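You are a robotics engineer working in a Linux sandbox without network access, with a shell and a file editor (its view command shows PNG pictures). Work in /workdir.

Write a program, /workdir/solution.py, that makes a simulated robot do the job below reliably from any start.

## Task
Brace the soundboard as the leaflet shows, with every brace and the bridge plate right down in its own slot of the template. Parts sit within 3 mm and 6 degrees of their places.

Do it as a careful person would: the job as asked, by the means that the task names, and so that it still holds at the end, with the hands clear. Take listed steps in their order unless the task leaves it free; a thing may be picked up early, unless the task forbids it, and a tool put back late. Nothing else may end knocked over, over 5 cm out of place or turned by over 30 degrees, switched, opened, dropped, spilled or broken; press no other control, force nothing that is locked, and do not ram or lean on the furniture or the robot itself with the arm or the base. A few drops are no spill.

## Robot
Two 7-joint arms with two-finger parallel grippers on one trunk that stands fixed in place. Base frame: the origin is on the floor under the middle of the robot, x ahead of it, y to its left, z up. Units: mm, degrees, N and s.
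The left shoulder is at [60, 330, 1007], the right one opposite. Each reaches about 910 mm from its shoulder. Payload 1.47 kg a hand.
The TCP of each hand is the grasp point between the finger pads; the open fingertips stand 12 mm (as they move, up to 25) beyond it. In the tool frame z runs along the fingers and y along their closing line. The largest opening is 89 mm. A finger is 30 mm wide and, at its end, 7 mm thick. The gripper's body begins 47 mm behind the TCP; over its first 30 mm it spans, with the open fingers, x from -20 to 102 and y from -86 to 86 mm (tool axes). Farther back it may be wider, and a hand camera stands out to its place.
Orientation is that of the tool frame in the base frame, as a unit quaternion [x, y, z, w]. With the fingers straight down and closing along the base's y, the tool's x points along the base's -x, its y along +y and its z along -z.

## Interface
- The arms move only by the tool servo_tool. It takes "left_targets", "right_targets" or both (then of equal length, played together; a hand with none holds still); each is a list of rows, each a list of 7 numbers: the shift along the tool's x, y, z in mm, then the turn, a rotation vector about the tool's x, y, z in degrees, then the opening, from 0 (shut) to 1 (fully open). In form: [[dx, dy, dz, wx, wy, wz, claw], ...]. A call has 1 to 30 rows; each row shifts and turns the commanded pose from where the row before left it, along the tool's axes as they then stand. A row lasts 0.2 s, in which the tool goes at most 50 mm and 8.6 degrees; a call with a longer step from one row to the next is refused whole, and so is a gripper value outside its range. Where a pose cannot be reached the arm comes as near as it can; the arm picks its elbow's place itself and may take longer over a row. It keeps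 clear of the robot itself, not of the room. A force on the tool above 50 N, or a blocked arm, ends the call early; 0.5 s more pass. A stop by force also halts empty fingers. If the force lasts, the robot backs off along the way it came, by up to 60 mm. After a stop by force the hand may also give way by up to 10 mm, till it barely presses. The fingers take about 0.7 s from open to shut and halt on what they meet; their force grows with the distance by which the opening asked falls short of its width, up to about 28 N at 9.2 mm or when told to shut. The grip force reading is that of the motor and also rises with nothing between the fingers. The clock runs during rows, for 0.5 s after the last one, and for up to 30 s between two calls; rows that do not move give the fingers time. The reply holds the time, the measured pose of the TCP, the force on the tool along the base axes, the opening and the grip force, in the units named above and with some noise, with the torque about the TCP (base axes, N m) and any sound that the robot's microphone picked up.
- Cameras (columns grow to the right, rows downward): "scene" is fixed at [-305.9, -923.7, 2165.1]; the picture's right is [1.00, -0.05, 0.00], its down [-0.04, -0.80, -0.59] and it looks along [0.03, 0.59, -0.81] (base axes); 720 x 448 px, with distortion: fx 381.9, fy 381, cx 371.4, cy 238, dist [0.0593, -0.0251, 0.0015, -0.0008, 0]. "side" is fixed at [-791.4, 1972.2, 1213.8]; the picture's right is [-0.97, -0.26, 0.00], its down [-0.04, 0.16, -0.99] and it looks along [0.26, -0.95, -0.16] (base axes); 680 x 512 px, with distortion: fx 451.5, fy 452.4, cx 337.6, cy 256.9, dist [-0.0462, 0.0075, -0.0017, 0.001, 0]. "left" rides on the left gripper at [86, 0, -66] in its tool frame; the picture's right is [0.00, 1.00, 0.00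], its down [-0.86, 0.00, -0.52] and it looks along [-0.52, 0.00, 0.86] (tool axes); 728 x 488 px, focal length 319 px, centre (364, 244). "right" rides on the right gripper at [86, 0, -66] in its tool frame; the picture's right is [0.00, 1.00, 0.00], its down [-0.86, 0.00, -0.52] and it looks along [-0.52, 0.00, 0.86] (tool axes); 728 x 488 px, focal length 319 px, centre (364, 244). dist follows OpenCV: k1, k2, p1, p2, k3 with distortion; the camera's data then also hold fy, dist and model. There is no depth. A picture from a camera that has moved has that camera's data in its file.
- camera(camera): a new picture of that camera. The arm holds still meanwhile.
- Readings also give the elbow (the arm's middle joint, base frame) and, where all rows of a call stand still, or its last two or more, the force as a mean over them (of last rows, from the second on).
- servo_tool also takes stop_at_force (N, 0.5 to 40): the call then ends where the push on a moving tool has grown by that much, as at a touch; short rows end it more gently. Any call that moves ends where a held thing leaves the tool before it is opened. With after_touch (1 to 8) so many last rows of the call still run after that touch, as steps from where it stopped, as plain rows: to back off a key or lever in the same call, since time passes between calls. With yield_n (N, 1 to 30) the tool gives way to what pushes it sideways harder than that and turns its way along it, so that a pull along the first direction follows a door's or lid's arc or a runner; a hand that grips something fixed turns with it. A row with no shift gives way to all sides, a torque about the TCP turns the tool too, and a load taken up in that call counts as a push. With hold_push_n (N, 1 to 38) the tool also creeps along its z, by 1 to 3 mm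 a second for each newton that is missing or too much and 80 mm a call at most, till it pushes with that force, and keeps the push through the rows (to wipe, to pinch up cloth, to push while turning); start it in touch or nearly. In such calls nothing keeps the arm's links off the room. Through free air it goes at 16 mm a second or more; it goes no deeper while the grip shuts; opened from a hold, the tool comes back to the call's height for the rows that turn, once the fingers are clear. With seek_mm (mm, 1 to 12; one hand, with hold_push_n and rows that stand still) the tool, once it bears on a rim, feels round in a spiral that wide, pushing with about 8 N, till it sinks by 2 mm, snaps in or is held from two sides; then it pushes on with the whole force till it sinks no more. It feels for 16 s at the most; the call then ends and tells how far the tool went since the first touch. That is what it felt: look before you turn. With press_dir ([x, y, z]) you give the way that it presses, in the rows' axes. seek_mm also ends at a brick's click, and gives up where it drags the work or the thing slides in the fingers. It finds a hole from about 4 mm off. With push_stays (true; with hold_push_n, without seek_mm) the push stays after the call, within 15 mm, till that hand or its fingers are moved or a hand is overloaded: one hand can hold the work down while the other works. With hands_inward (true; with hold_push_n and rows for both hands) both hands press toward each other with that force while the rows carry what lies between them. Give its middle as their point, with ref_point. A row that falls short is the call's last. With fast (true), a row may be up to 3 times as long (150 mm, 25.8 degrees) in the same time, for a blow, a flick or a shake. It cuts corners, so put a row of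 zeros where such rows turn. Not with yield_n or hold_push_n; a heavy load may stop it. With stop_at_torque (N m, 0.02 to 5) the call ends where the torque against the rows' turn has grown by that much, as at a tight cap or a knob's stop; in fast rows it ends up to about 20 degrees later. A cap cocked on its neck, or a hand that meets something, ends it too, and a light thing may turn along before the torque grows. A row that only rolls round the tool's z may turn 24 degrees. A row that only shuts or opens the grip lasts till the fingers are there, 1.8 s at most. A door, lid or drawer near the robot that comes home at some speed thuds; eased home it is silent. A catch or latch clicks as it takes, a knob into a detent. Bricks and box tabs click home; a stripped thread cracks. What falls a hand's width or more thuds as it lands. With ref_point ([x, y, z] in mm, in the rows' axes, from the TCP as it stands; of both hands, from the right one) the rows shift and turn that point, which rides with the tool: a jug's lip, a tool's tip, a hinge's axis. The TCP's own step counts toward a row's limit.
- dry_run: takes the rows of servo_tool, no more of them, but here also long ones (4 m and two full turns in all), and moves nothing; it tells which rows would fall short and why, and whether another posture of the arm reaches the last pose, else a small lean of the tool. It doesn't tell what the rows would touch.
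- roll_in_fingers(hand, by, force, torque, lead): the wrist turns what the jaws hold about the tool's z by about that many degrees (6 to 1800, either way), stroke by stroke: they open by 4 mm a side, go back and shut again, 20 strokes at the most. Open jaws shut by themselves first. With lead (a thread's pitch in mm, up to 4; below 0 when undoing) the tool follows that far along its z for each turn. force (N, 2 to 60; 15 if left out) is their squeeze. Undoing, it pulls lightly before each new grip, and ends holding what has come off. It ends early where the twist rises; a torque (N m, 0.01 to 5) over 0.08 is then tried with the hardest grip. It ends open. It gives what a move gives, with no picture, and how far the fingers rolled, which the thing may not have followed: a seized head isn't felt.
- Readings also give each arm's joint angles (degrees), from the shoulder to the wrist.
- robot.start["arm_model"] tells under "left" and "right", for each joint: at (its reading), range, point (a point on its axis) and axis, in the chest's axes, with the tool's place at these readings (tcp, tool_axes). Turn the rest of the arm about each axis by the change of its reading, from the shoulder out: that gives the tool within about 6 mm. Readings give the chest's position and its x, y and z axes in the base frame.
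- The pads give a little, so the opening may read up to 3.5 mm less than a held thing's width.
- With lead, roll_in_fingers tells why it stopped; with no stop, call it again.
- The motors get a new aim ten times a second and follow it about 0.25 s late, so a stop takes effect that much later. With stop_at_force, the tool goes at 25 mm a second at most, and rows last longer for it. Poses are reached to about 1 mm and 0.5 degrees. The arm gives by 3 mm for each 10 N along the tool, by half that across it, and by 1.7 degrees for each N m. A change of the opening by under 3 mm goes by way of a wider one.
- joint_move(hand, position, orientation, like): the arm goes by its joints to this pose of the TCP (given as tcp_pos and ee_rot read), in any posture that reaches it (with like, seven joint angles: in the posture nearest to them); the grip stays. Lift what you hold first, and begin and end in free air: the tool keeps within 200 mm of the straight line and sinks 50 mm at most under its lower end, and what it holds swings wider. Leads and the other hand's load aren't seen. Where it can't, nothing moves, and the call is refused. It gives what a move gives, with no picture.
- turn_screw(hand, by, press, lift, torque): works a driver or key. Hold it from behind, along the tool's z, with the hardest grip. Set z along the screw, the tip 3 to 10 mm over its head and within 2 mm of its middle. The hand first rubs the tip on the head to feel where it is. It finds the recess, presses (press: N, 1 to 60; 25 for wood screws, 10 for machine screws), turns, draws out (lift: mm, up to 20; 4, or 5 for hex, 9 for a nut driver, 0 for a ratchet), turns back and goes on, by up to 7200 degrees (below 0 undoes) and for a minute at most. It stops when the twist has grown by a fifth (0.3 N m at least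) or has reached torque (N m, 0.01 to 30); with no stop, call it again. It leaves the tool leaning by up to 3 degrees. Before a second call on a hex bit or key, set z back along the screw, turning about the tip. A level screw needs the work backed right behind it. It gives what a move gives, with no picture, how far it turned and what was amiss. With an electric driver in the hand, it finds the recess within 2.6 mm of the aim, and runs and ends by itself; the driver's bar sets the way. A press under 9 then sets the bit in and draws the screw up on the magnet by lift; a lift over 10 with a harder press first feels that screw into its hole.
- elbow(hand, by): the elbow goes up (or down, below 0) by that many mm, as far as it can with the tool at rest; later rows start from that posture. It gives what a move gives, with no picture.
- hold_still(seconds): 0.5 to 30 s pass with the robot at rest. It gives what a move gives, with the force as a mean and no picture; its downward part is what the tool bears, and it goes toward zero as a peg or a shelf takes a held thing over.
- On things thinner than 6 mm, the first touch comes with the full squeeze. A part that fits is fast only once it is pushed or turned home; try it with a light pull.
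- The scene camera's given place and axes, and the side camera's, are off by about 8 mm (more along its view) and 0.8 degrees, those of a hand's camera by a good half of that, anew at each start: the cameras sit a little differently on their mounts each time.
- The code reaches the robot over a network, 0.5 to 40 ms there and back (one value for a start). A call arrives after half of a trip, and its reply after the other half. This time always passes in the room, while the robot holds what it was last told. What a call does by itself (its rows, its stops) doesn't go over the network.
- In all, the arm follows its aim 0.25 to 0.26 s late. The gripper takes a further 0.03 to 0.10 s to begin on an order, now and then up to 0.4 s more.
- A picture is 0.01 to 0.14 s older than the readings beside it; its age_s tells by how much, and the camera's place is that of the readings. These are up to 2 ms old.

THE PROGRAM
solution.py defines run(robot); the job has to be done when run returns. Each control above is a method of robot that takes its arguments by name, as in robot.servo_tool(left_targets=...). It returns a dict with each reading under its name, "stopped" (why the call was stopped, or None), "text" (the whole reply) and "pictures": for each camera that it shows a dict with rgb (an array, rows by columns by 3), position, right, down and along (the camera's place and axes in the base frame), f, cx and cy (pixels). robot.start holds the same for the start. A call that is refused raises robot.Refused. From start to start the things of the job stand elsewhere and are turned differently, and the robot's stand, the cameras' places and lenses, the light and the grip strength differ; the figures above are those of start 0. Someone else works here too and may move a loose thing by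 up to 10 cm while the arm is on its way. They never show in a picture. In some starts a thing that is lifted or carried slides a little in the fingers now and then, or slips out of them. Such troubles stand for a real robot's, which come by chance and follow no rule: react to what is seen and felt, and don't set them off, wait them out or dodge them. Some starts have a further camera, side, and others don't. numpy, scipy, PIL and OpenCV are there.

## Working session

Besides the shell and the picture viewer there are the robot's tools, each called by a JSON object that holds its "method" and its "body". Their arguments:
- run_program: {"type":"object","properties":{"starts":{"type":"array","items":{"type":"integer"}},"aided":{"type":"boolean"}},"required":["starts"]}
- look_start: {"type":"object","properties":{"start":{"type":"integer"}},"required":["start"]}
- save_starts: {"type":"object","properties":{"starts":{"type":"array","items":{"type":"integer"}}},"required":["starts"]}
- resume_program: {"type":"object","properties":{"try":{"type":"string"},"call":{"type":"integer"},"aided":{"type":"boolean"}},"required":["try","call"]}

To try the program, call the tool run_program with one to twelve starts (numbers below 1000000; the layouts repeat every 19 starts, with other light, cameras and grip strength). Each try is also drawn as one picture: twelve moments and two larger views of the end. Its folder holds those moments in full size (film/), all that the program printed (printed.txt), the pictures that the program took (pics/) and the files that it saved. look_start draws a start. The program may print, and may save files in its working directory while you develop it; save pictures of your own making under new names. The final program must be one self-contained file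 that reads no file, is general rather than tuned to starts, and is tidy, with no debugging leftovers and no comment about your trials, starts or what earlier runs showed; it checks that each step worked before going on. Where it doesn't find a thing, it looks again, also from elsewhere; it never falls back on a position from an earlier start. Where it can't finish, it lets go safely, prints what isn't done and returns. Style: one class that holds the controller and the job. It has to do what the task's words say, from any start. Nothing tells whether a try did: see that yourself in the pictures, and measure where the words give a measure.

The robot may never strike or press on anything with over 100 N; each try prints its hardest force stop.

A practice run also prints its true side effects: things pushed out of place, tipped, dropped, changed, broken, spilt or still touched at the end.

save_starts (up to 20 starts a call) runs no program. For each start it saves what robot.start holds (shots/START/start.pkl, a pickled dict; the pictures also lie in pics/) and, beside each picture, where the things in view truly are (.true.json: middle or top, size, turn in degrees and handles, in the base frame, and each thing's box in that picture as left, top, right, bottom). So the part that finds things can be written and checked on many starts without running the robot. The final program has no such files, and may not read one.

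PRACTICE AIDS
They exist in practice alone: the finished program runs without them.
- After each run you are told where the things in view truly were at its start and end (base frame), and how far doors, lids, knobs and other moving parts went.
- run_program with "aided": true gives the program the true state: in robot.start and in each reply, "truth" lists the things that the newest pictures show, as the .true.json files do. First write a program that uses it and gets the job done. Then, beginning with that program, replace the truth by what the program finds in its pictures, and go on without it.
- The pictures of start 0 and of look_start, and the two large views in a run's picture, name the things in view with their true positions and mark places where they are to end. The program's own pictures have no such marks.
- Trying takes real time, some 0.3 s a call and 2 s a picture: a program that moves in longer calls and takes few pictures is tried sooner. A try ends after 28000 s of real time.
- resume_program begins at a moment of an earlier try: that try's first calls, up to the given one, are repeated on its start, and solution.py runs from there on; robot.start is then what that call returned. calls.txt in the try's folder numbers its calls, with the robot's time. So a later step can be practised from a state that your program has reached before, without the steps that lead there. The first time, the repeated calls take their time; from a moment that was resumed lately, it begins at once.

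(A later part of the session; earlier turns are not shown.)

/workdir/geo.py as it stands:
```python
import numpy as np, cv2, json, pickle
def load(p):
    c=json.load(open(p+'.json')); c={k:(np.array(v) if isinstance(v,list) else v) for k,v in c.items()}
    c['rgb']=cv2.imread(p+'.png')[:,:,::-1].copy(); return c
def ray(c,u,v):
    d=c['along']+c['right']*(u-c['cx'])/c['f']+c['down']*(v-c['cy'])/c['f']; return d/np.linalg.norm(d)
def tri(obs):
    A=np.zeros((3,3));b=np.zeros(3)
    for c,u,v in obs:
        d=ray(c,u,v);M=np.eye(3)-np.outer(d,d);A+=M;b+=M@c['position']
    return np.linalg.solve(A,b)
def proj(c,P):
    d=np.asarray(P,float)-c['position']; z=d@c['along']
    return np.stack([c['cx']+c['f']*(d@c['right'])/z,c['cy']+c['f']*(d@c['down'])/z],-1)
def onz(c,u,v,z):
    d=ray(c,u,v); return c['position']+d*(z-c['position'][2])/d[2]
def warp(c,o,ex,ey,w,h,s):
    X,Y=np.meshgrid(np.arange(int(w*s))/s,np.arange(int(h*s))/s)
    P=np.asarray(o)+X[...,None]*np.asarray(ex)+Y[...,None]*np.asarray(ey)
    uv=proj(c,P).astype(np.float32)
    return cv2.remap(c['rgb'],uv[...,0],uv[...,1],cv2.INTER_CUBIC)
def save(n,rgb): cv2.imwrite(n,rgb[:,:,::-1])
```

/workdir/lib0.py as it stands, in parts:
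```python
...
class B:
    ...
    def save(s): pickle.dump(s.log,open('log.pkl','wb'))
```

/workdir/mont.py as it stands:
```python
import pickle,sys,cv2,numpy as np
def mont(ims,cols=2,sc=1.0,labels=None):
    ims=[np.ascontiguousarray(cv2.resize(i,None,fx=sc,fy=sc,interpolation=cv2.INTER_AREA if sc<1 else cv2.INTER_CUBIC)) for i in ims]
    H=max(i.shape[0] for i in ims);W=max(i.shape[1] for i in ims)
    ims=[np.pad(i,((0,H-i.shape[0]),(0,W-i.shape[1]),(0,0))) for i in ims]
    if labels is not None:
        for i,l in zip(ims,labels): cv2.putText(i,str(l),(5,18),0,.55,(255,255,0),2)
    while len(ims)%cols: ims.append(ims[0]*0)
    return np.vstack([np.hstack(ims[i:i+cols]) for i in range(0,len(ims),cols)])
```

View /workdir/start0/pics/000_scene.png

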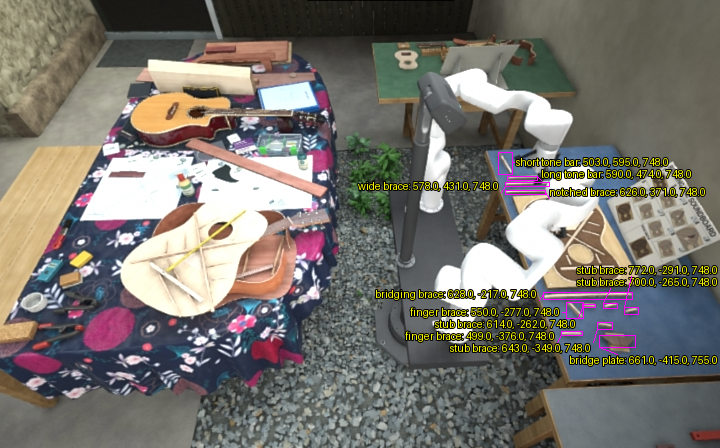

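```bash
cd /workdir; cat ba0.py; python3 -c "
import pickle,numpy as np
from mont import *; from geo import *
L=pickle.load(open('runs/003_start0/log.pkl','rb'))
for i,e in enumerate(L):
    h=e['h']; print(i,h,e['read'][h+'_tcp_pos'],e['read'][h+'_ee_rot'],e['read'][h+'_gripper_width'])
save('v/a.png',mont([L[i]['cam']['rgb'] for i in (0,3,14,24,28,36)],2,1.0,(0,3,14,24,28,36)))
"; cat shots/0/pics/000_scene.true.json | head -60
```

```text
import pickle, numpy as np, cv2
from scipy.optimize import least_squares
from scipy.ndimage import map_coordinates, gaussian_filter
from scipy.spatial.transform import Rotation as Rot
from geo import *; from mont import *
np.set_printoptions(precision=2,suppress=True,linewidth=160)
L=pickle.load(open('runs/003_start0/log.pkl','rb'))
px=lambda u,v:np.array([(455-v)/2.4,(748-u)/2.4])
raw={'notched':((392,812),(985,215),10.5),'bridging':((392,97),(985,690),10.5),'wide':((1134,185),(1134,726),14.5),'long':((490,250),(314,698),9.5),'short':((396,177),(261,530),9.5),
'ff':((733,162),(662,322),9.5),'fn':((662,590),(735,748),9.5),'s1':((602,105),(554,214),9.5),'s2':((553,697),(602,805),9.5),'s3':((970,301),(1090,301),9.5),'s4':((970,604),(1090,604),9.5)}
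names=list(raw)
G=[]
for n,(a,b,w) in raw.items():
    a,b=px(*a),px(*b); d=b-a; G+=[*(a+b)/2,np.degrees(np.arctan2(d[1],d[0])),np.linalg.norm(d)+2,w]
for p in [(552,298),(552,612),(649,516),(649,395)]: G+=list(px(*p))
nG=len(G)
x0=np.array(G+[2.5,0.]+[0]*6+[670.4,68.3,761,0]+[0]*6+[670.4,68.3,761,0],float)
def polys(x):
    out=[]
    for i in range(11):
        cx,cy,a,l,w=x[5*i:5*i+5];a=np.radians(a);u=np.array([np.cos(a),np.sin(a)]);v=np.array([-u[1],u[0]]);c=np.array([cx,cy])
        out.append([c-u*l/2-v*w/2,c+u*l/2-v*w/2,c+u*l/2+v*w/2,c-u*l/2+v*w/2])
    out.append(x[55:63].reshape(4,2))
    return np.array(out)
def camera(x,e,extra=None):
    o=nG+2+(0 if e['h']=='left' else 10); c=e['cam']
    R=np.stack([c['right'],c['down'],c['along']],1); u,_,vt=np.linalg.svd(R);R=u@vt
    he=x[o:o+6]+(0 if extra is None else extra)
    p=c['position']+R@he[:3]; R=R@Rot.from_rotvec(he[3:],degrees=True).as_matrix()
    T=Rot.from_euler('z',x[o+9],degrees=True).as_matrix()
    return T.T@(p-x[o+6:o+9]),T.T@R,c['f']
def pts(x,e,idx,t,extra=None):
    P=polys(x);A=P[idx//4,idx%4];B=P[idx//4,(idx+1)%4]
    p,R,f=camera(x,e,extra)
    d=(B-A)/np.linalg.norm(B-A,axis=1)[:,None]; nout=np.stack([d[:,1],-d[:,0]],1)
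    Q=A+(B-A)*t[:,None]
    s=((p[:2]-Q)*nout).sum(1)
    z=np.where(s>0,x[nG],0.)
    def pr(Q):
        C=(np.c_[Q,z]-p)@R; return np.array([364,244])+f*C[:,:2]/C[:,2:],C[:,2]
    uv,dep=pr(Q);uv2,_=pr(Q+d);uv3,_=pr(Q+nout)
    tg=uv2-uv;tg/=np.linalg.norm(tg,axis=1)[:,None];n=np.stack([tg[:,1],-tg[:,0]],1);sc=((uv3-uv)*n).sum(1);n*=np.sign(sc)[:,None]
    return uv,n,dep,s/p[2],np.abs(sc)
def samples(x):
    P=polys(x);I=[];T=[]
    for k in range(48):
        A=P[k//4,k%4];B=P[k//4,(k+1)%4];l=np.linalg.norm(B-A)
        for s in (np.arange(4,l-4,4.) if l>20 else [l/2-1.5,l/2,l/2+1.5]):
            q=A+(B-A)*s/l
            if k<8 and np.linalg.norm(q)<16: continue
            I.append(k);T.append(s/l)
    return np.array(I),np.array(T)
for e in L:
    g=e['cam']['rgb'].astype(np.float32);e['g']=gaussian_filter(g.mean(2),0.6)
    m=((g.max(2)-g.min(2)<16)&(g.max(2)<85)).astype(np.uint8);m[:255]=0
    m=cv2.morphologyEx(m,cv2.MORPH_OPEN,np.ones((7,7)));e['m']=cv2.dilate(m,np.ones((17,17)))
def measure(x,e,rng):
    I,T=samples(x);uv,n,dep,sl,sc=pts(x,e,I,T)
    ok=(dep>20)&(uv[:,0]>8)&(uv[:,0]<720)&(uv[:,1]>8)&(uv[:,1]<455)&(sl<0.9)&(np.abs(sl)<1.2)
    I,T,uv,n=I[ok],T[ok],uv[ok],n[ok]
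    ok=e['m'][uv[:,1].astype(int),uv[:,0].astype(int)]==0;I,T,uv,n=I[ok],T[ok],uv[ok],n[ok]
    if len(I)<10: return None
    s=np.arange(-rng,rng+.01,.25);tg=np.stack([-n[:,1],n[:,0]],1)
    pr=0
    for k in (-1,0,1):
        q=uv[:,None]+n[:,None]*s[None,:,None]+k*tg[:,None]
        pr=pr+map_coordinates(e['g'],[q[...,1],q[...,0]],order=3 if rng<4 else 1)/3
    g=-(pr[:,4:]-pr[:,:-4]);s2=s[2:-2];k=g.argmax(1);ok=(k>0)&(k<g.shape[1]-1)&(g.max(1)>8);k=np.clip(k,1,g.shape[1]-2);r=np.arange(len(k))
    a,b,c=g[r,k-1],g[r,k],g[r,k+1];off=s2[k]+.25*.5*(a-c)/np.minimum(a-2*b+c,-1e-6)
    return I[ok],T[ok],(uv+n*off[:,None])[ok],n[ok]
def res1(x,e,m,extra=None):
    uv=pts(x,e,m[0],m[1],extra)[0];return ((m[2]-uv)*m[3]).sum(1)-x[nG+1]
if __name__=='__main__':
    x=x0.copy()
    for it,(rng,free,views) in enumerate([(8,'c',[0,1,24,25]),(8,'c',[0,1,2,3,4,5,6,24,25,26]),(10,'c',None),(8,'c',None),(5,'a',None),(3,'a',None),(3,'a',None)]):
        M=[(e,measure(x,e,rng)) for i,e in enumerate(L) if views is None or i in views];M=[(e,m) for e,m in M if m is not None and len(m[0])>60]
        fr=np.arange(nG+2,len(x)) if free=='c' else np.arange(len(x))
        def F(y):
            z=x.copy();z[fr]=y;P=polys(z)
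            gauge=[(z[0]+z[5])*100,(z[2]+z[7])*100,(z[1]+z[0]*np.tan(np.radians(-z[2])))*100]
            return np.concatenate([res1(z,e,m) for e,m in M]+[(z-x0)[nG+2:]*np.array([.3]*3+[3]*3+[.05,.05,.1,.1]+[.3]*3+[3]*3+[.05,.05,.1,.1])*(5 if it<2 else .5),np.array(gauge)*(free=='a')])
        r=least_squares(F,x[fr],loss='soft_l1',f_scale=.3,max_nfev=12);x[fr]=r.x
        print(it,len(r.fun),np.median(np.abs(r.fun)),x[nG:])
    for i,n in enumerate(names): print(n,x[5*i:5*i+5])
    print(x[55:63])
    np.save('ba0.npy',x)
    for i,e in enumerate(L):
        m=measure(x,e,3)
        if m is None or len(m[0])<60: continue
        r0=res1(x,e,m);r=least_squares(lambda y:res1(x,e,m,y),np.zeros(6),loss='soft_l1',f_scale=.3)
        print(i,len(r0),round(np.median(np.abs(r0)),3),round(np.median(np.abs(r.fun)),3),r.x)
0 left [600.7, 80.5, 1001.3] [0.0, 1.0, 0.0, 0.0] 88.9
1 left [600.1, 78.5, 899.4] [0.0, 1.0, 0.0, 0.0] 88.9
2 left [600.9, 179.3, 850.4] [0.0, 1.0, 0.0, 0.0] 88.9
3 left [679.6, 180.4, 849.1] [0.0, 1.0, 0.0, 0.0] 88.9
4 left [658.9, 41.4, 849.8] [0.0, 1.0, 0.0, 0.0] 88.9
5 left [560.6, -0.2, 849.8] [0.0, 1.0, 0.0, 0.0] 88.9
6 left [619.2, 79.5, 900.2] [-0.5, 0.866, -0.001, 0.0] 88.9
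7 left [620.5, 119.8, 900.5] [0.707, -0.707, -0.001, -0.001] 88.9
8 left [619.2, 51.0, 850.6] [0.707, -0.707, -0.001, -0.001] 88.9
9 left [620.2, 199.0, 848.8] [-0.707, 0.708, -0.001, -0.001] 88.9
10 left [621.1, 80.7, 900.8] [0.924, -0.382, -0.002, 0.002] 88.9
11 left [619.9, 80.2, 899.6] [1.0, -0.003, 0.003, 0.001] 88.9
12 left [619.9, 79.7, 900.0] [0.923, 0.386, 0.001, -0.002] 88.9
13 left [619.4, 79.3, 900.4] [0.707, 0.708, -0.001, 0.0] 88.9
14 left [620.8, 150.4, 849.8] [0.707, 0.708, -0.001, 0.0] 88.9
15 left [618.6, 19.0, 848.4] [0.708, 0.706, 0.0, 0.0] 88.9
16 left [679.5, 420.5, 832.7] [0.708, 0.706, 0.001, -0.001] 88.9
17 left [521.4, 418.0, 828.9] [0.705, 0.709, -0.001, 0.0] 88.9
18 left [679.9, 349.2, 819.4] [-0.707, 0.707, -0.002, -0.002] 88.9
19 left [520.7, 350.1, 819.0] [-0.707, 0.707, 0.001, 0.002] 88.9
20 left [619.9, 120.2, 901.5] [-0.69, 0.691, -0.152, -0.154] 88.9
21 left [619.0, 80.2, 900.5] [-0.001, 0.977, 0.213, 0.002] 88.9
22 left [619.5, 79.0, 899.3] [0.002, 0.977, -0.214, 0.0] 88.9
23 left [620.1, 79.9, 900.1] [-0.002, 0.992, -0.001, 0.13] 88.9
24 right [598.9, -2.4, 1002.9] [0.0, 1.0, 0.0, 0.0] 89.0
25 right [599.8, 0.9, 897.4] [0.0, 1.0, 0.0, 0.0] 89.0
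26 right [619.8, -49.6, 850.8] [0.0, 1.0, 0.0, 0.0] 89.0
27 right [601.3, -0.1, 899.6] [0.707, 0.708, 0.0, -0.001] 89.0
28 right [620.0, -219.5, 830.5] [0.707, 0.708, 0.0, -0.001] 89.0
29 right [718.8, -220.5, 830.7] [0.707, 0.707, -0.001, 0.001] 89.0
30 right [501.1, -218.1, 829.6] [0.707, 0.707, -0.001, 0.001] 89.0
31 right [659.4, -421.4, 829.7] [0.707, 0.707, -0.001, 0.001] 89.0
32 right [500.4, -359.4, 818.6] [0.707, 0.707, 0.004, -0.004] 89.0
33 right [601.0, -1.6, 899.6] [1.0, 0.0, 0.0, 0.003] 89.0
34 right [599.7, 0.5, 899.4] [0.764, -0.645, 0.001, 0.001] 89.0
35 right [621.1, -280.2, 828.8] [0.768, -0.64, -0.001, -0.002] 89.0
36 right [600.3, 0.0, 898.6] [0.002, 0.977, 0.215, 0.0] 89.0
37 right [599.5, 0.0, 900.1] [-0.002, 0.992, 0.002, -0.129] 89.0
38 right [690.2, -413.4, 831.4] [-0.001, 1.0, -0.002, 0.0] 89.0
39 right [660.1, -302.7, 829.6] [0.003, 1.0, 0.0, 0.0] 26.7
40 right [660.5, -299.5, 829.5] [-0.002, 1.0, 0.0, 0.0] 9.2
41 right [659.5, -300.4, 830.6] [-0.002, 1.0, 0.0, 0.0] 44.5
{"time_s": 0.0, "things": [{"name": "notched brace", "centre": [626.0, 371.0, 748.0], "size": [356.0, 9.0, 17.0], "yaw": -2.0, "tilt": 0, "foot_top_z": [740.0, 757.0], "box": [505, 190, 545, 194]}, {"name": "bridging brace", "centre": [628.0, -217.0, 748.0], "size": [356.0, 9.0, 17.0], "yaw": -1.0, "tilt": 0, "foot_top_z": [740.0, 757.0], "box": [543, 292, 632, 299]}, {"name": "wide brace", "centre": [578.0, 431.0, 748.0], "size": [230.0, 13.0, 16.0], "yaw": -1.0, "tilt": 0, "foot_top_z": [740.0, 756.0], "box": [505, 182, 549, 186]}, {"name": "long tone bar", "centre": [590.0, 474.0, 748.0], "size": [205.0, 8.0, 16.0], "yaw": 0.0, "tilt": 0, "foot_top_z": [740.0, 756.0], "box": [507, 176, 537, 180]}, {"name": "short tone bar", "centre": [503.0, 595.0, 748.0], "size": [160.0, 8.0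, 16.0], "yaw": -82.0, "tilt": 0, "foot_top_z": [740.0, 756.0], "box": [498, 152, 512, 174]}, {"name": "finger brace", "centre": [550.0, -277.0, 748.0], "size": [74.0, 8.0, 16.0], "yaw": -64.0, "tilt": 0, "foot_top_z": [740.0, 756.0], "box": [566, 302, 583, 318]}, {"name": "stub brace", "centre": [614.0, -262.0, 748.0], "size": [50.0, 8.0, 16.0], "yaw": -6.0, "tilt": 0, "foot_top_z": [740.0, 756.0], "box": [582, 304, 595, 307]}, {"name": "stub brace", "centre": [700.0, -265.0, 748.0], "size": [50.0, 8.0, 16.0], "yaw": 10.0, "tilt": 0, "foot_top_z": [740.0, 756.0], "box": [603, 303, 617, 308]}, {"name": "finger brace", "centre": [499.0, -376.0, 748.0], "size": [74.0, 8.0, 16.0], "yaw": -3.0, "tilt": 0, "foot_top_z": [740.0, 756.0], "box": [561, 331, 582, 335]}, {"name": "stub brace", "centre": [643.0, -349.0, 748.0], "size": [50.0, 8.0, 16.0], "yaw": -16.0, "tilt": 0, "foot_top_z": [740.0, 756.0], "box": [597, 322, 612, 329]}, {"name": "stub brace", "centre": [772.0, -291.0, 748.0], "size": [50.0, 8.0, 16.0], "yaw": 10.0, "tilt": 0, "foot_top_z": [740.0, 756.0], "box": [624, 307, 638, 314]}, {"name": "bridge plate", "centre": [661.0, -415.0, 755.0], "size": [40.0, 132.0, 3.0], "yaw": -98.0, "tilt": 0, "foot_top_z": [754.0, 757.0], "box": [599, 335, 635, 347]}]}
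```

View /workdir/v/a.png

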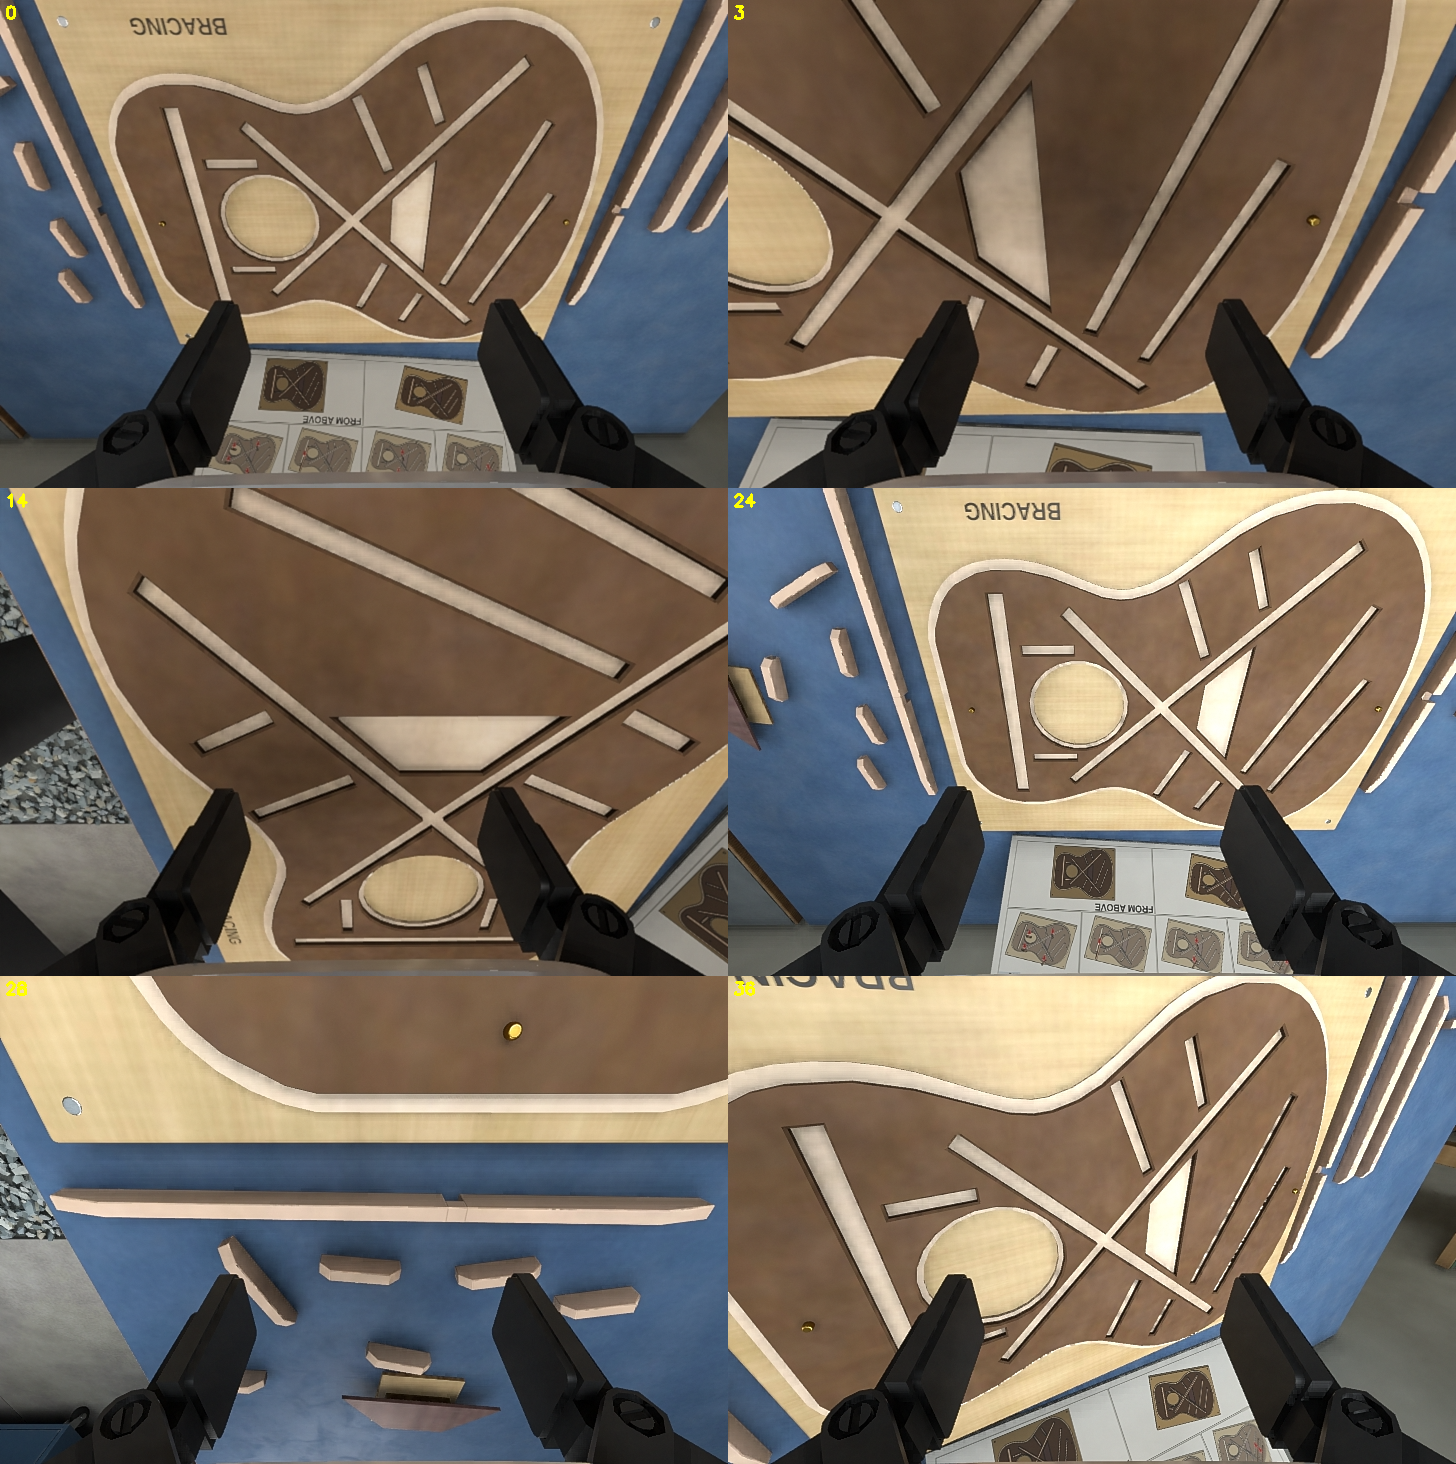

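```bash
cd /workdir; python3 -c "
import json,pickle,glob,numpy as np,cv2
from mont import *
B=pickle.load(open('boards.pkl','rb'))
ims=[]
for st in range(19):
    T={}
    for f in glob.glob(f'shots/{st}/pics/*.true.json'):
        for t in json.load(open(f))['things']: T[(t['name'],tuple(t['centre']))]=t
    s=pickle.load(open(f'shots/{st}/start.pkl','rb'))
    im=np.full((330,560,3),255,np.uint8);k=.4
    P=lambda x,y:(int((700-y)*k),int((1000-x)*k))
    X,Y=B[st]
    cv2.rectangle(im,P(X+196,Y+268),P(X-196,Y-249),(0,160,200),1)
    for t in T.values():
        L,W,_=t['size'];a=np.radians(t['yaw']);u=np.array([np.cos(a),np.sin(a)]);v=np.array([-u[1],u[0]]);c=np.array(t['centre'][:2])
        cv2.polylines(im,[np.int32([P(*(c+u*L/2*i+v*W/2*j)) for i,j in((1,1),(1,-1),(-1,-1),(-1,1))])],True,(0,0,255) if 'notch' in t['name'] else (200,0,0) if 'bridg' in t['name'] else (0,0,0))
    for y in(330,-330): cv2.circle(im,P(60,y),int(724*k),(180,180,180))
    cv2.putText(im,f'{st} {X:.0f} {Y:.0f} n={len(T)}',(5,320),0,.5,(0,0,0))
    ims.append(im)
    print(st,s['left_tcp_pos'],s['right_tcp_pos'],s['chest position'],list(s['pictures']))
cv2.imwrite('v/a.png',mont(ims,3))
"
```

```text
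0 [424.3, 184.7, 1059.8] [374.0, -116.1, 1079.3] [0.1, 0.0, 1007.1] ['scene', 'right', 'left', 'side']
1 [403.4, 226.9, 1054.1] [419.1, -196.4, 1050.3] [-0.0, 0.4, 1007.1] ['scene', 'right', 'left', 'side']
2 [441.8, 137.4, 1062.3] [429.9, -171.4, 1040.3] [0.2, 0.0, 1007.1] ['scene', 'right', 'left', 'side']
3 [426.6, 179.2, 1031.8] [431.2, -168.5, 1002.1] [0.1, 0.1, 1006.9] ['scene', 'right', 'left', 'side']
4 [426.5, 179.7, 1051.3] [365.2, -141.5, 1078.0] [-0.0, 0.0, 1007.0] ['scene', 'right', 'left', 'side']
5 [377.9, 102.2, 1081.3] [314.0, -639.5, 1044.5] [-0.0, 0.1, 1007.1] ['scene', 'right', 'left', 'side']
6 [417.3, 200.0, 1040.5] [484.7, -215.3, 998.2] [-0.1, 0.0, 1007.1] ['scene', 'right', 'left', 'side']
7 [402.9, 227.6, 1034.7] [434.7, -159.2, 1067.7] [-0.0, 0.0, 1007.1] ['scene', 'right', 'left', 'side']
8 [460.3, 47.8, 1000.1] [430.8, -369.2, 1078.0] [-0.2, 0.1, 1007.2] ['scene', 'right', 'left', 'side']
9 [422.0, 189.9, 1031.2] [451.5, -666.4, 1033.6] [-0.1, 0.1, 1006.8] ['scene', 'right', 'left', 'side']
10 [455.9, 79.9, 1041.8] [414.1, -206.7, 1051.8] [0.0, 0.0, 1006.9] ['scene', 'right', 'left', 'side']
11 [439.7, 144.0, 1026.4] [427.9, -176.3, 1012.0] [-0.1, 0.0, 1006.8] ['scene', 'right', 'left', 'side']
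12 [449.5, 109.7, 1034.1] [496.6, -322.5, 994.4] [0.0, -0.1, 1006.8] ['scene', 'right', 'left', 'side']
13 [380.5, 92.7, 1077.6] [421.5, -191.3, 1064.6] [0.1, -0.0, 1007.0] ['scene', 'right', 'left', 'side']
14 [426.3, 180.0, 1001.3] [421.8, -190.9, 1037.0] [0.0, -0.0, 1006.9] ['scene', 'right', 'left', 'side']
15 [447.5, 117.6, 1005.3] [410.6, -213.7, 1038.0] [-0.0, -0.0, 1007.0] ['scene', 'right', 'left', 'side']
16 [416.3, 202.7, 1068.7] [366.5, -137.7, 1086.7] [0.2, -0.0, 1006.9] ['scene', 'right', 'left', 'side']
17 [437.9, 149.8, 1057.9] [302.6, -648.5, 1020.8] [-0.0, 0.0, 1006.7] ['scene', 'right', 'left', 'side']
18 [442.1, 137.0, 1049.4] [562.6, -349.5, 1014.5] [0.0, -0.1, 1007.0] ['scene', 'right', 'left', 'side']
```

View /workdir/v/a.png

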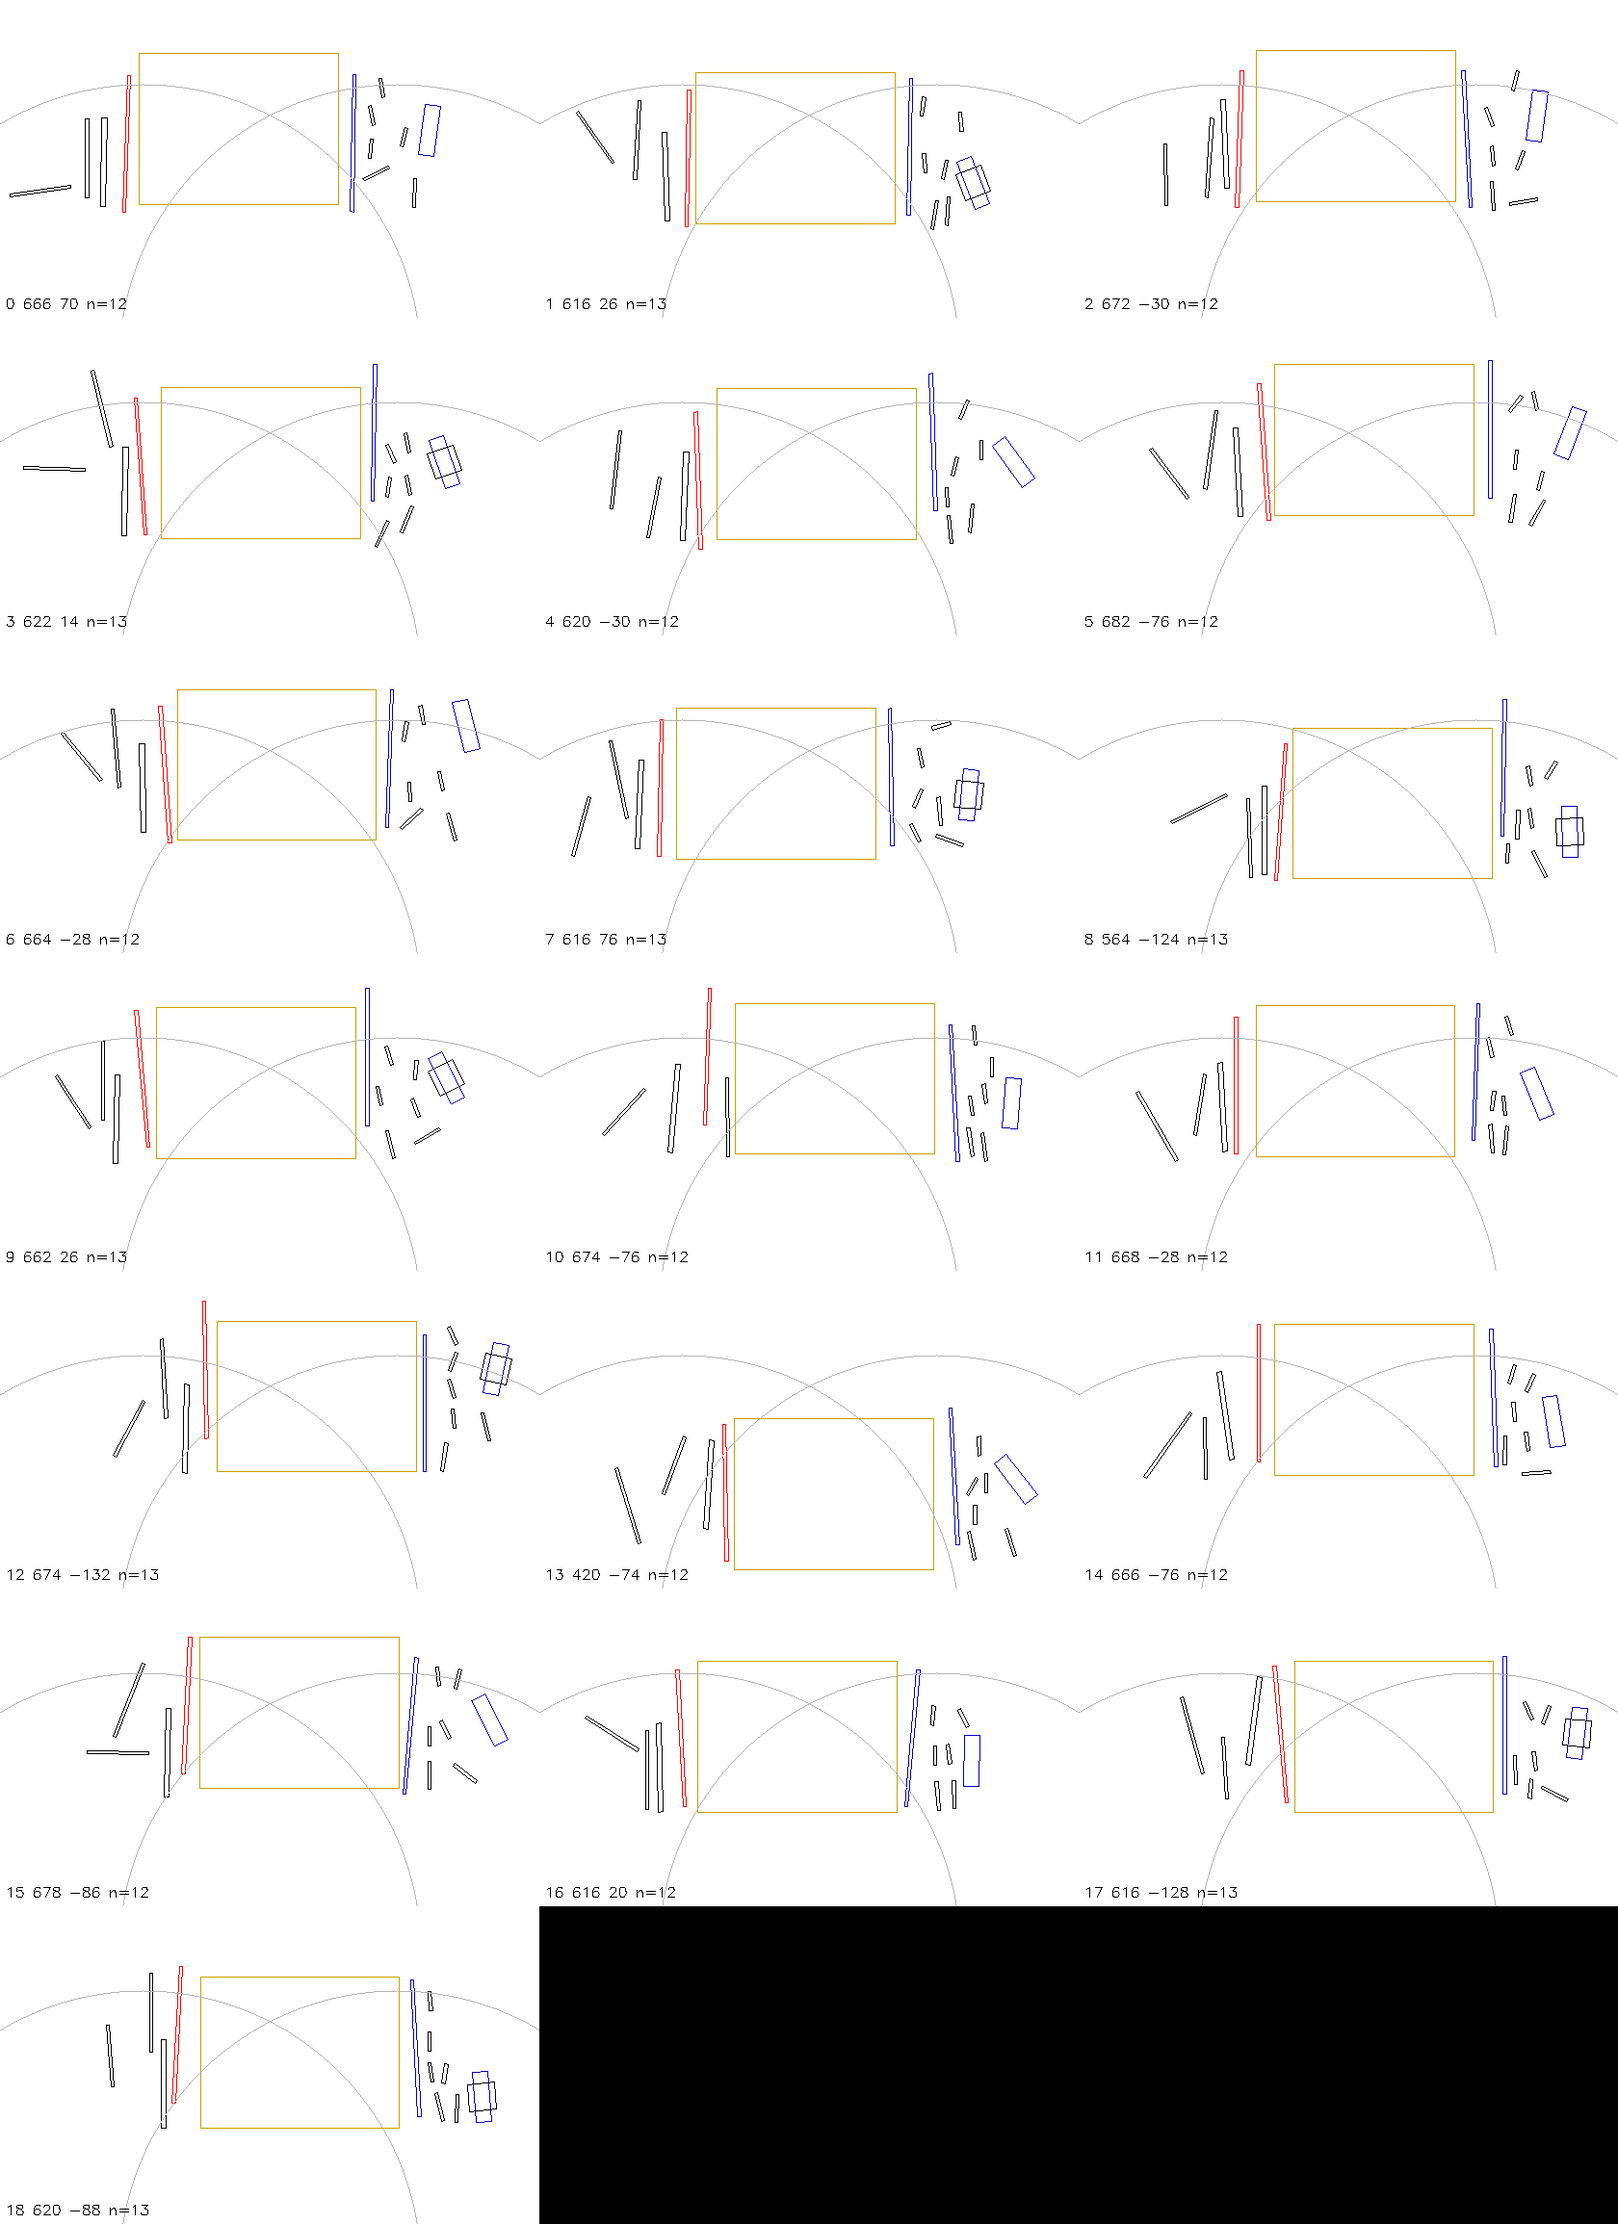

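```bash
cd /workdir; ls runs/003_start0 runs/003_start0/pics | head -30; head -12 runs/003_start0/calls.txt | cut -c1-200; cat runs/003_start0/pics/$(ls runs/003_start0/pics | grep json | sed -n 12p); python3 -c "
import pickle
s=pickle.load(open('shots/0/start.pkl','rb'))
print(s['arm_model']['left']['range'],s['arm_model']['right']['range'],s['arm_model']['left']['point'])
print({k:(v if k!='rgb' else v.shape) for k,v in s['pictures']['left'].items()})
print(list(s))
"; grep -n "fall short\|in reach" runs/004_start0/printed.txt | head -20
```

```text
runs/003_start0:
calls.txt
film
film.png
log.pkl
pics
printed.txt
solution.py

runs/003_start0/pics:
000_left.json
000_left.png
000_right.json
000_right.png
000_scene.json
000_scene.png
000_side.json
000_side.png
008_left.json
008_left.png
011_left.json
011_left.png
015_left.json
015_left.png
018_left.json
018_left.png
022_left.json
022_left.png
025_left.json
025_left.png
1 2.2 s servo_tool
2 2.2 s dry_run
3 2.2 s dry_run
4 2.2 s dry_run
5 4.5 s servo_tool
6 5.5 s hold_still
7 5.5 s camera
8 7.4 s servo_tool
9 8.4 s hold_still
10 8.4 s camera
11 9.5 s servo_tool
12 10.5 s hold_still
{"position": [620.7, 33.8, 967.7], "right": [-1.0, -0.0002, -0.0], "down": [-0.0002, 0.8552, 0.5184], "along": [-0.0001, 0.5184, -0.8552], "f": 319.1, "cx": 364.0, "cy": 244.0, "age_s": 0.032}[[-175.0, 175.0], [-116.0, 118.0], [-175.0, 175.0], [-3.0, 181.0], [-175.0, 175.0], [-95.0, 178.0], [-175.0, 175.0]] [[-175.0, 175.0], [-116.0, 118.0], [-175.0, 175.0], [-3.0, 181.0], [-175.0, 175.0], [-95.0, 178.0], [-175.0, 175.0]] [[60.0, 330.0, 0.0], [60.0, 330.0, 0.0], [-8.7, 385.4, 279.4], [37.3, 365.3, 294.7], [355.9, 217.8, 299.5], [355.9, 217.8, 299.5], [424.3, 184.7, 202.5]]
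{'position': array([ 338.3,  185.2, 1127.3]), 'right': array([-5.e-04,  1.e+00, -5.e-04]), 'down': array([8.563e-01, 7.000e-04, 5.165e-01]), 'along': array([ 5.165e-01, -2.000e-04, -8.563e-01]), 'f': 319.1, 'cx': 364.0, 'cy': 244.0, 'age_s': 0.05, 'rgb': (488, 728, 3)}
['stopped', 'text', 'time_s', 'left_tcp_pos', 'left_ee_rot', 'left_force', 'left_ft_torque', 'left_gripper_width', 'left_grasp_force', 'left_joint angles', 'left_elbow', 'right_tcp_pos', 'right_ee_rot', 'right_force', 'right_ft_torque', 'right_gripper_width', 'right_grasp_force', 'right_joint angles', 'right_elbow', 'chest position', 'chest axes', 'pictures', 'arm_model']
110:0 700 every row is in reach
111:0 760 left hand would fall short: row 1 (row 1: the arm is stretched; short by 60.0 mm and 4.0 degrees; no clear posture reaches the last pose from here; it does with the tool turned by [-12.0, -27.0, 0.0] degrees about the base axes)
112:0 820 left hand would fall short: row 1 (row 1: the arm is stretched; short by 148.0 mm and 8.0 degrees; no clear posture reaches the last pose from here)
113:0 880 left hand would fall short: row 1 (row 1: the arm is stretched; short by 229.0 mm and 12.0 degrees; no clear posture reaches the last pose from here)
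114:15 700 every row is in reach
115:15 760 every row is in reach
116:15 820 left hand would fall short: row 1 (row 1: the arm is stretched; short by 61.0 mm and 4.0 degrees; no clear posture reaches the last pose from here; it does with the tool turned by [-12.0, -27.0, 0.0] degrees about the base axes)
117:15 880 left hand would fall short: row 1 (row 1: the arm is stretched; short by 157.0 mm and 8.0 degrees; no clear posture reaches the last pose from here)
118:30 700 every row is in reach
119:30 760 every row is in reach
120:30 820 every row is in reach
121:30 880 left hand would fall short: row 1 (row 1: the arm is stretched; short by 75.0 mm and 6.0 degrees; no clear posture reaches the last pose from here)
122:40 700 every row is in reach
123:40 760 every row is in reach
124:40 820 every row is in reach
125:40 880 left hand would fall short: row 1 (row 1: the arm is stretched; short by 31.0 mm and 3.0 degrees; no clear posture reaches the last pose from here)
```

```bash
cd /workdir; cat > t0.py <<'E'
import pickle,numpy as np,cv2
from mont import *; from geo import *
L=pickle.load(open('runs/003_start0/log.pkl','rb'))
ims=[L[i]['cam']['rgb'] for i in (38,39,40,41)]
save('v/a.png',mont(ims,2))
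for st in range(19):
  o=''
  for h in ('left','right'):
    g=load(f'shots/{st}/pics/000_{h}')['rgb'].astype(float)
    o+=f"  {np.percentile(g.max(2),97):.0f} f {np.median(g[390:400,195:205].reshape(-1,3),0)} {np.median(g[390:400,525:535].reshape(-1,3),0)}"
  print(st,o)
E
python3 t0.py
```

```text
0   211 f [23. 22. 20.] [30. 28. 25.]  254 f [37. 35. 32.] [40.5 41.  42. ]
1   255 f [24.5 27.  32. ] [44. 42. 41.]  238 f [31. 29. 27.] [32. 33. 34.]
2   248 f [31. 31. 30.] [44. 43. 41.]  232 f [32. 29. 25.] [40. 39. 37.]
3   237 f [29. 31. 35.] [41. 42. 44.]  220 f [30. 28. 28.] [34. 35. 40.]
4   218 f [22. 21. 21.] [38. 34. 31.]  236 f [36. 33. 29.] [42. 41. 40.]
5   194 f [18. 20. 24.] [35. 36. 38.]  208 f [23. 24. 27.] [43. 45. 49.]
6   235 f [24.  25.5 28. ] [39. 38. 38.]  238 f [32. 29. 29.] [33. 34. 38.]
7   255 f [29. 32. 36.] [38. 38. 38.]  244 f [29. 27. 25.] [31. 33. 37.]
8   228 f [25. 25. 27.] [36. 35. 34.]  197 f [23. 24. 24.] [29. 32. 34.]
9   245 f [30. 32. 33.] [47. 45. 43.]  213 f [27.  28.  29.5] [43. 43. 43.]
10   255 f [32.5 35.  37. ] [50.5 52.  52. ]  211 f [27. 26. 24.] [34. 36. 38.]
11   193 f [17. 18. 19.] [31. 30. 28.]  242 f [33. 30. 27.] [43. 42. 42.]
12   230 f [24. 23. 24.] [21.5 21.  22. ]  204 f [26. 24. 22.] [26. 27. 28.]
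13   255 f [47.  48.5 49. ] [56. 54. 50.]  244 f [37. 33. 31.] [53. 51. 52.]
14   207 f [19. 22. 25.] [38. 38. 39.]  255 f [46. 36. 30.] [60. 52. 49.]
15   252 f [23. 24. 27.] [15. 16. 16.]  232 f [28. 27. 23.] [15.5 15.  15. ]
16   217 f [21.  20.5 20. ] [34. 31. 29.]  215 f [29.  29.  27.5] [37. 40. 43.]
17   207 f [18. 18. 18.] [33. 30. 27.]  255 f [33. 33. 32.] [49. 48. 47.]
18   242 f [26. 29. 33.] [44. 46. 47.]  201 f [29. 28. 27.] [33.5 35.  38. ]
```

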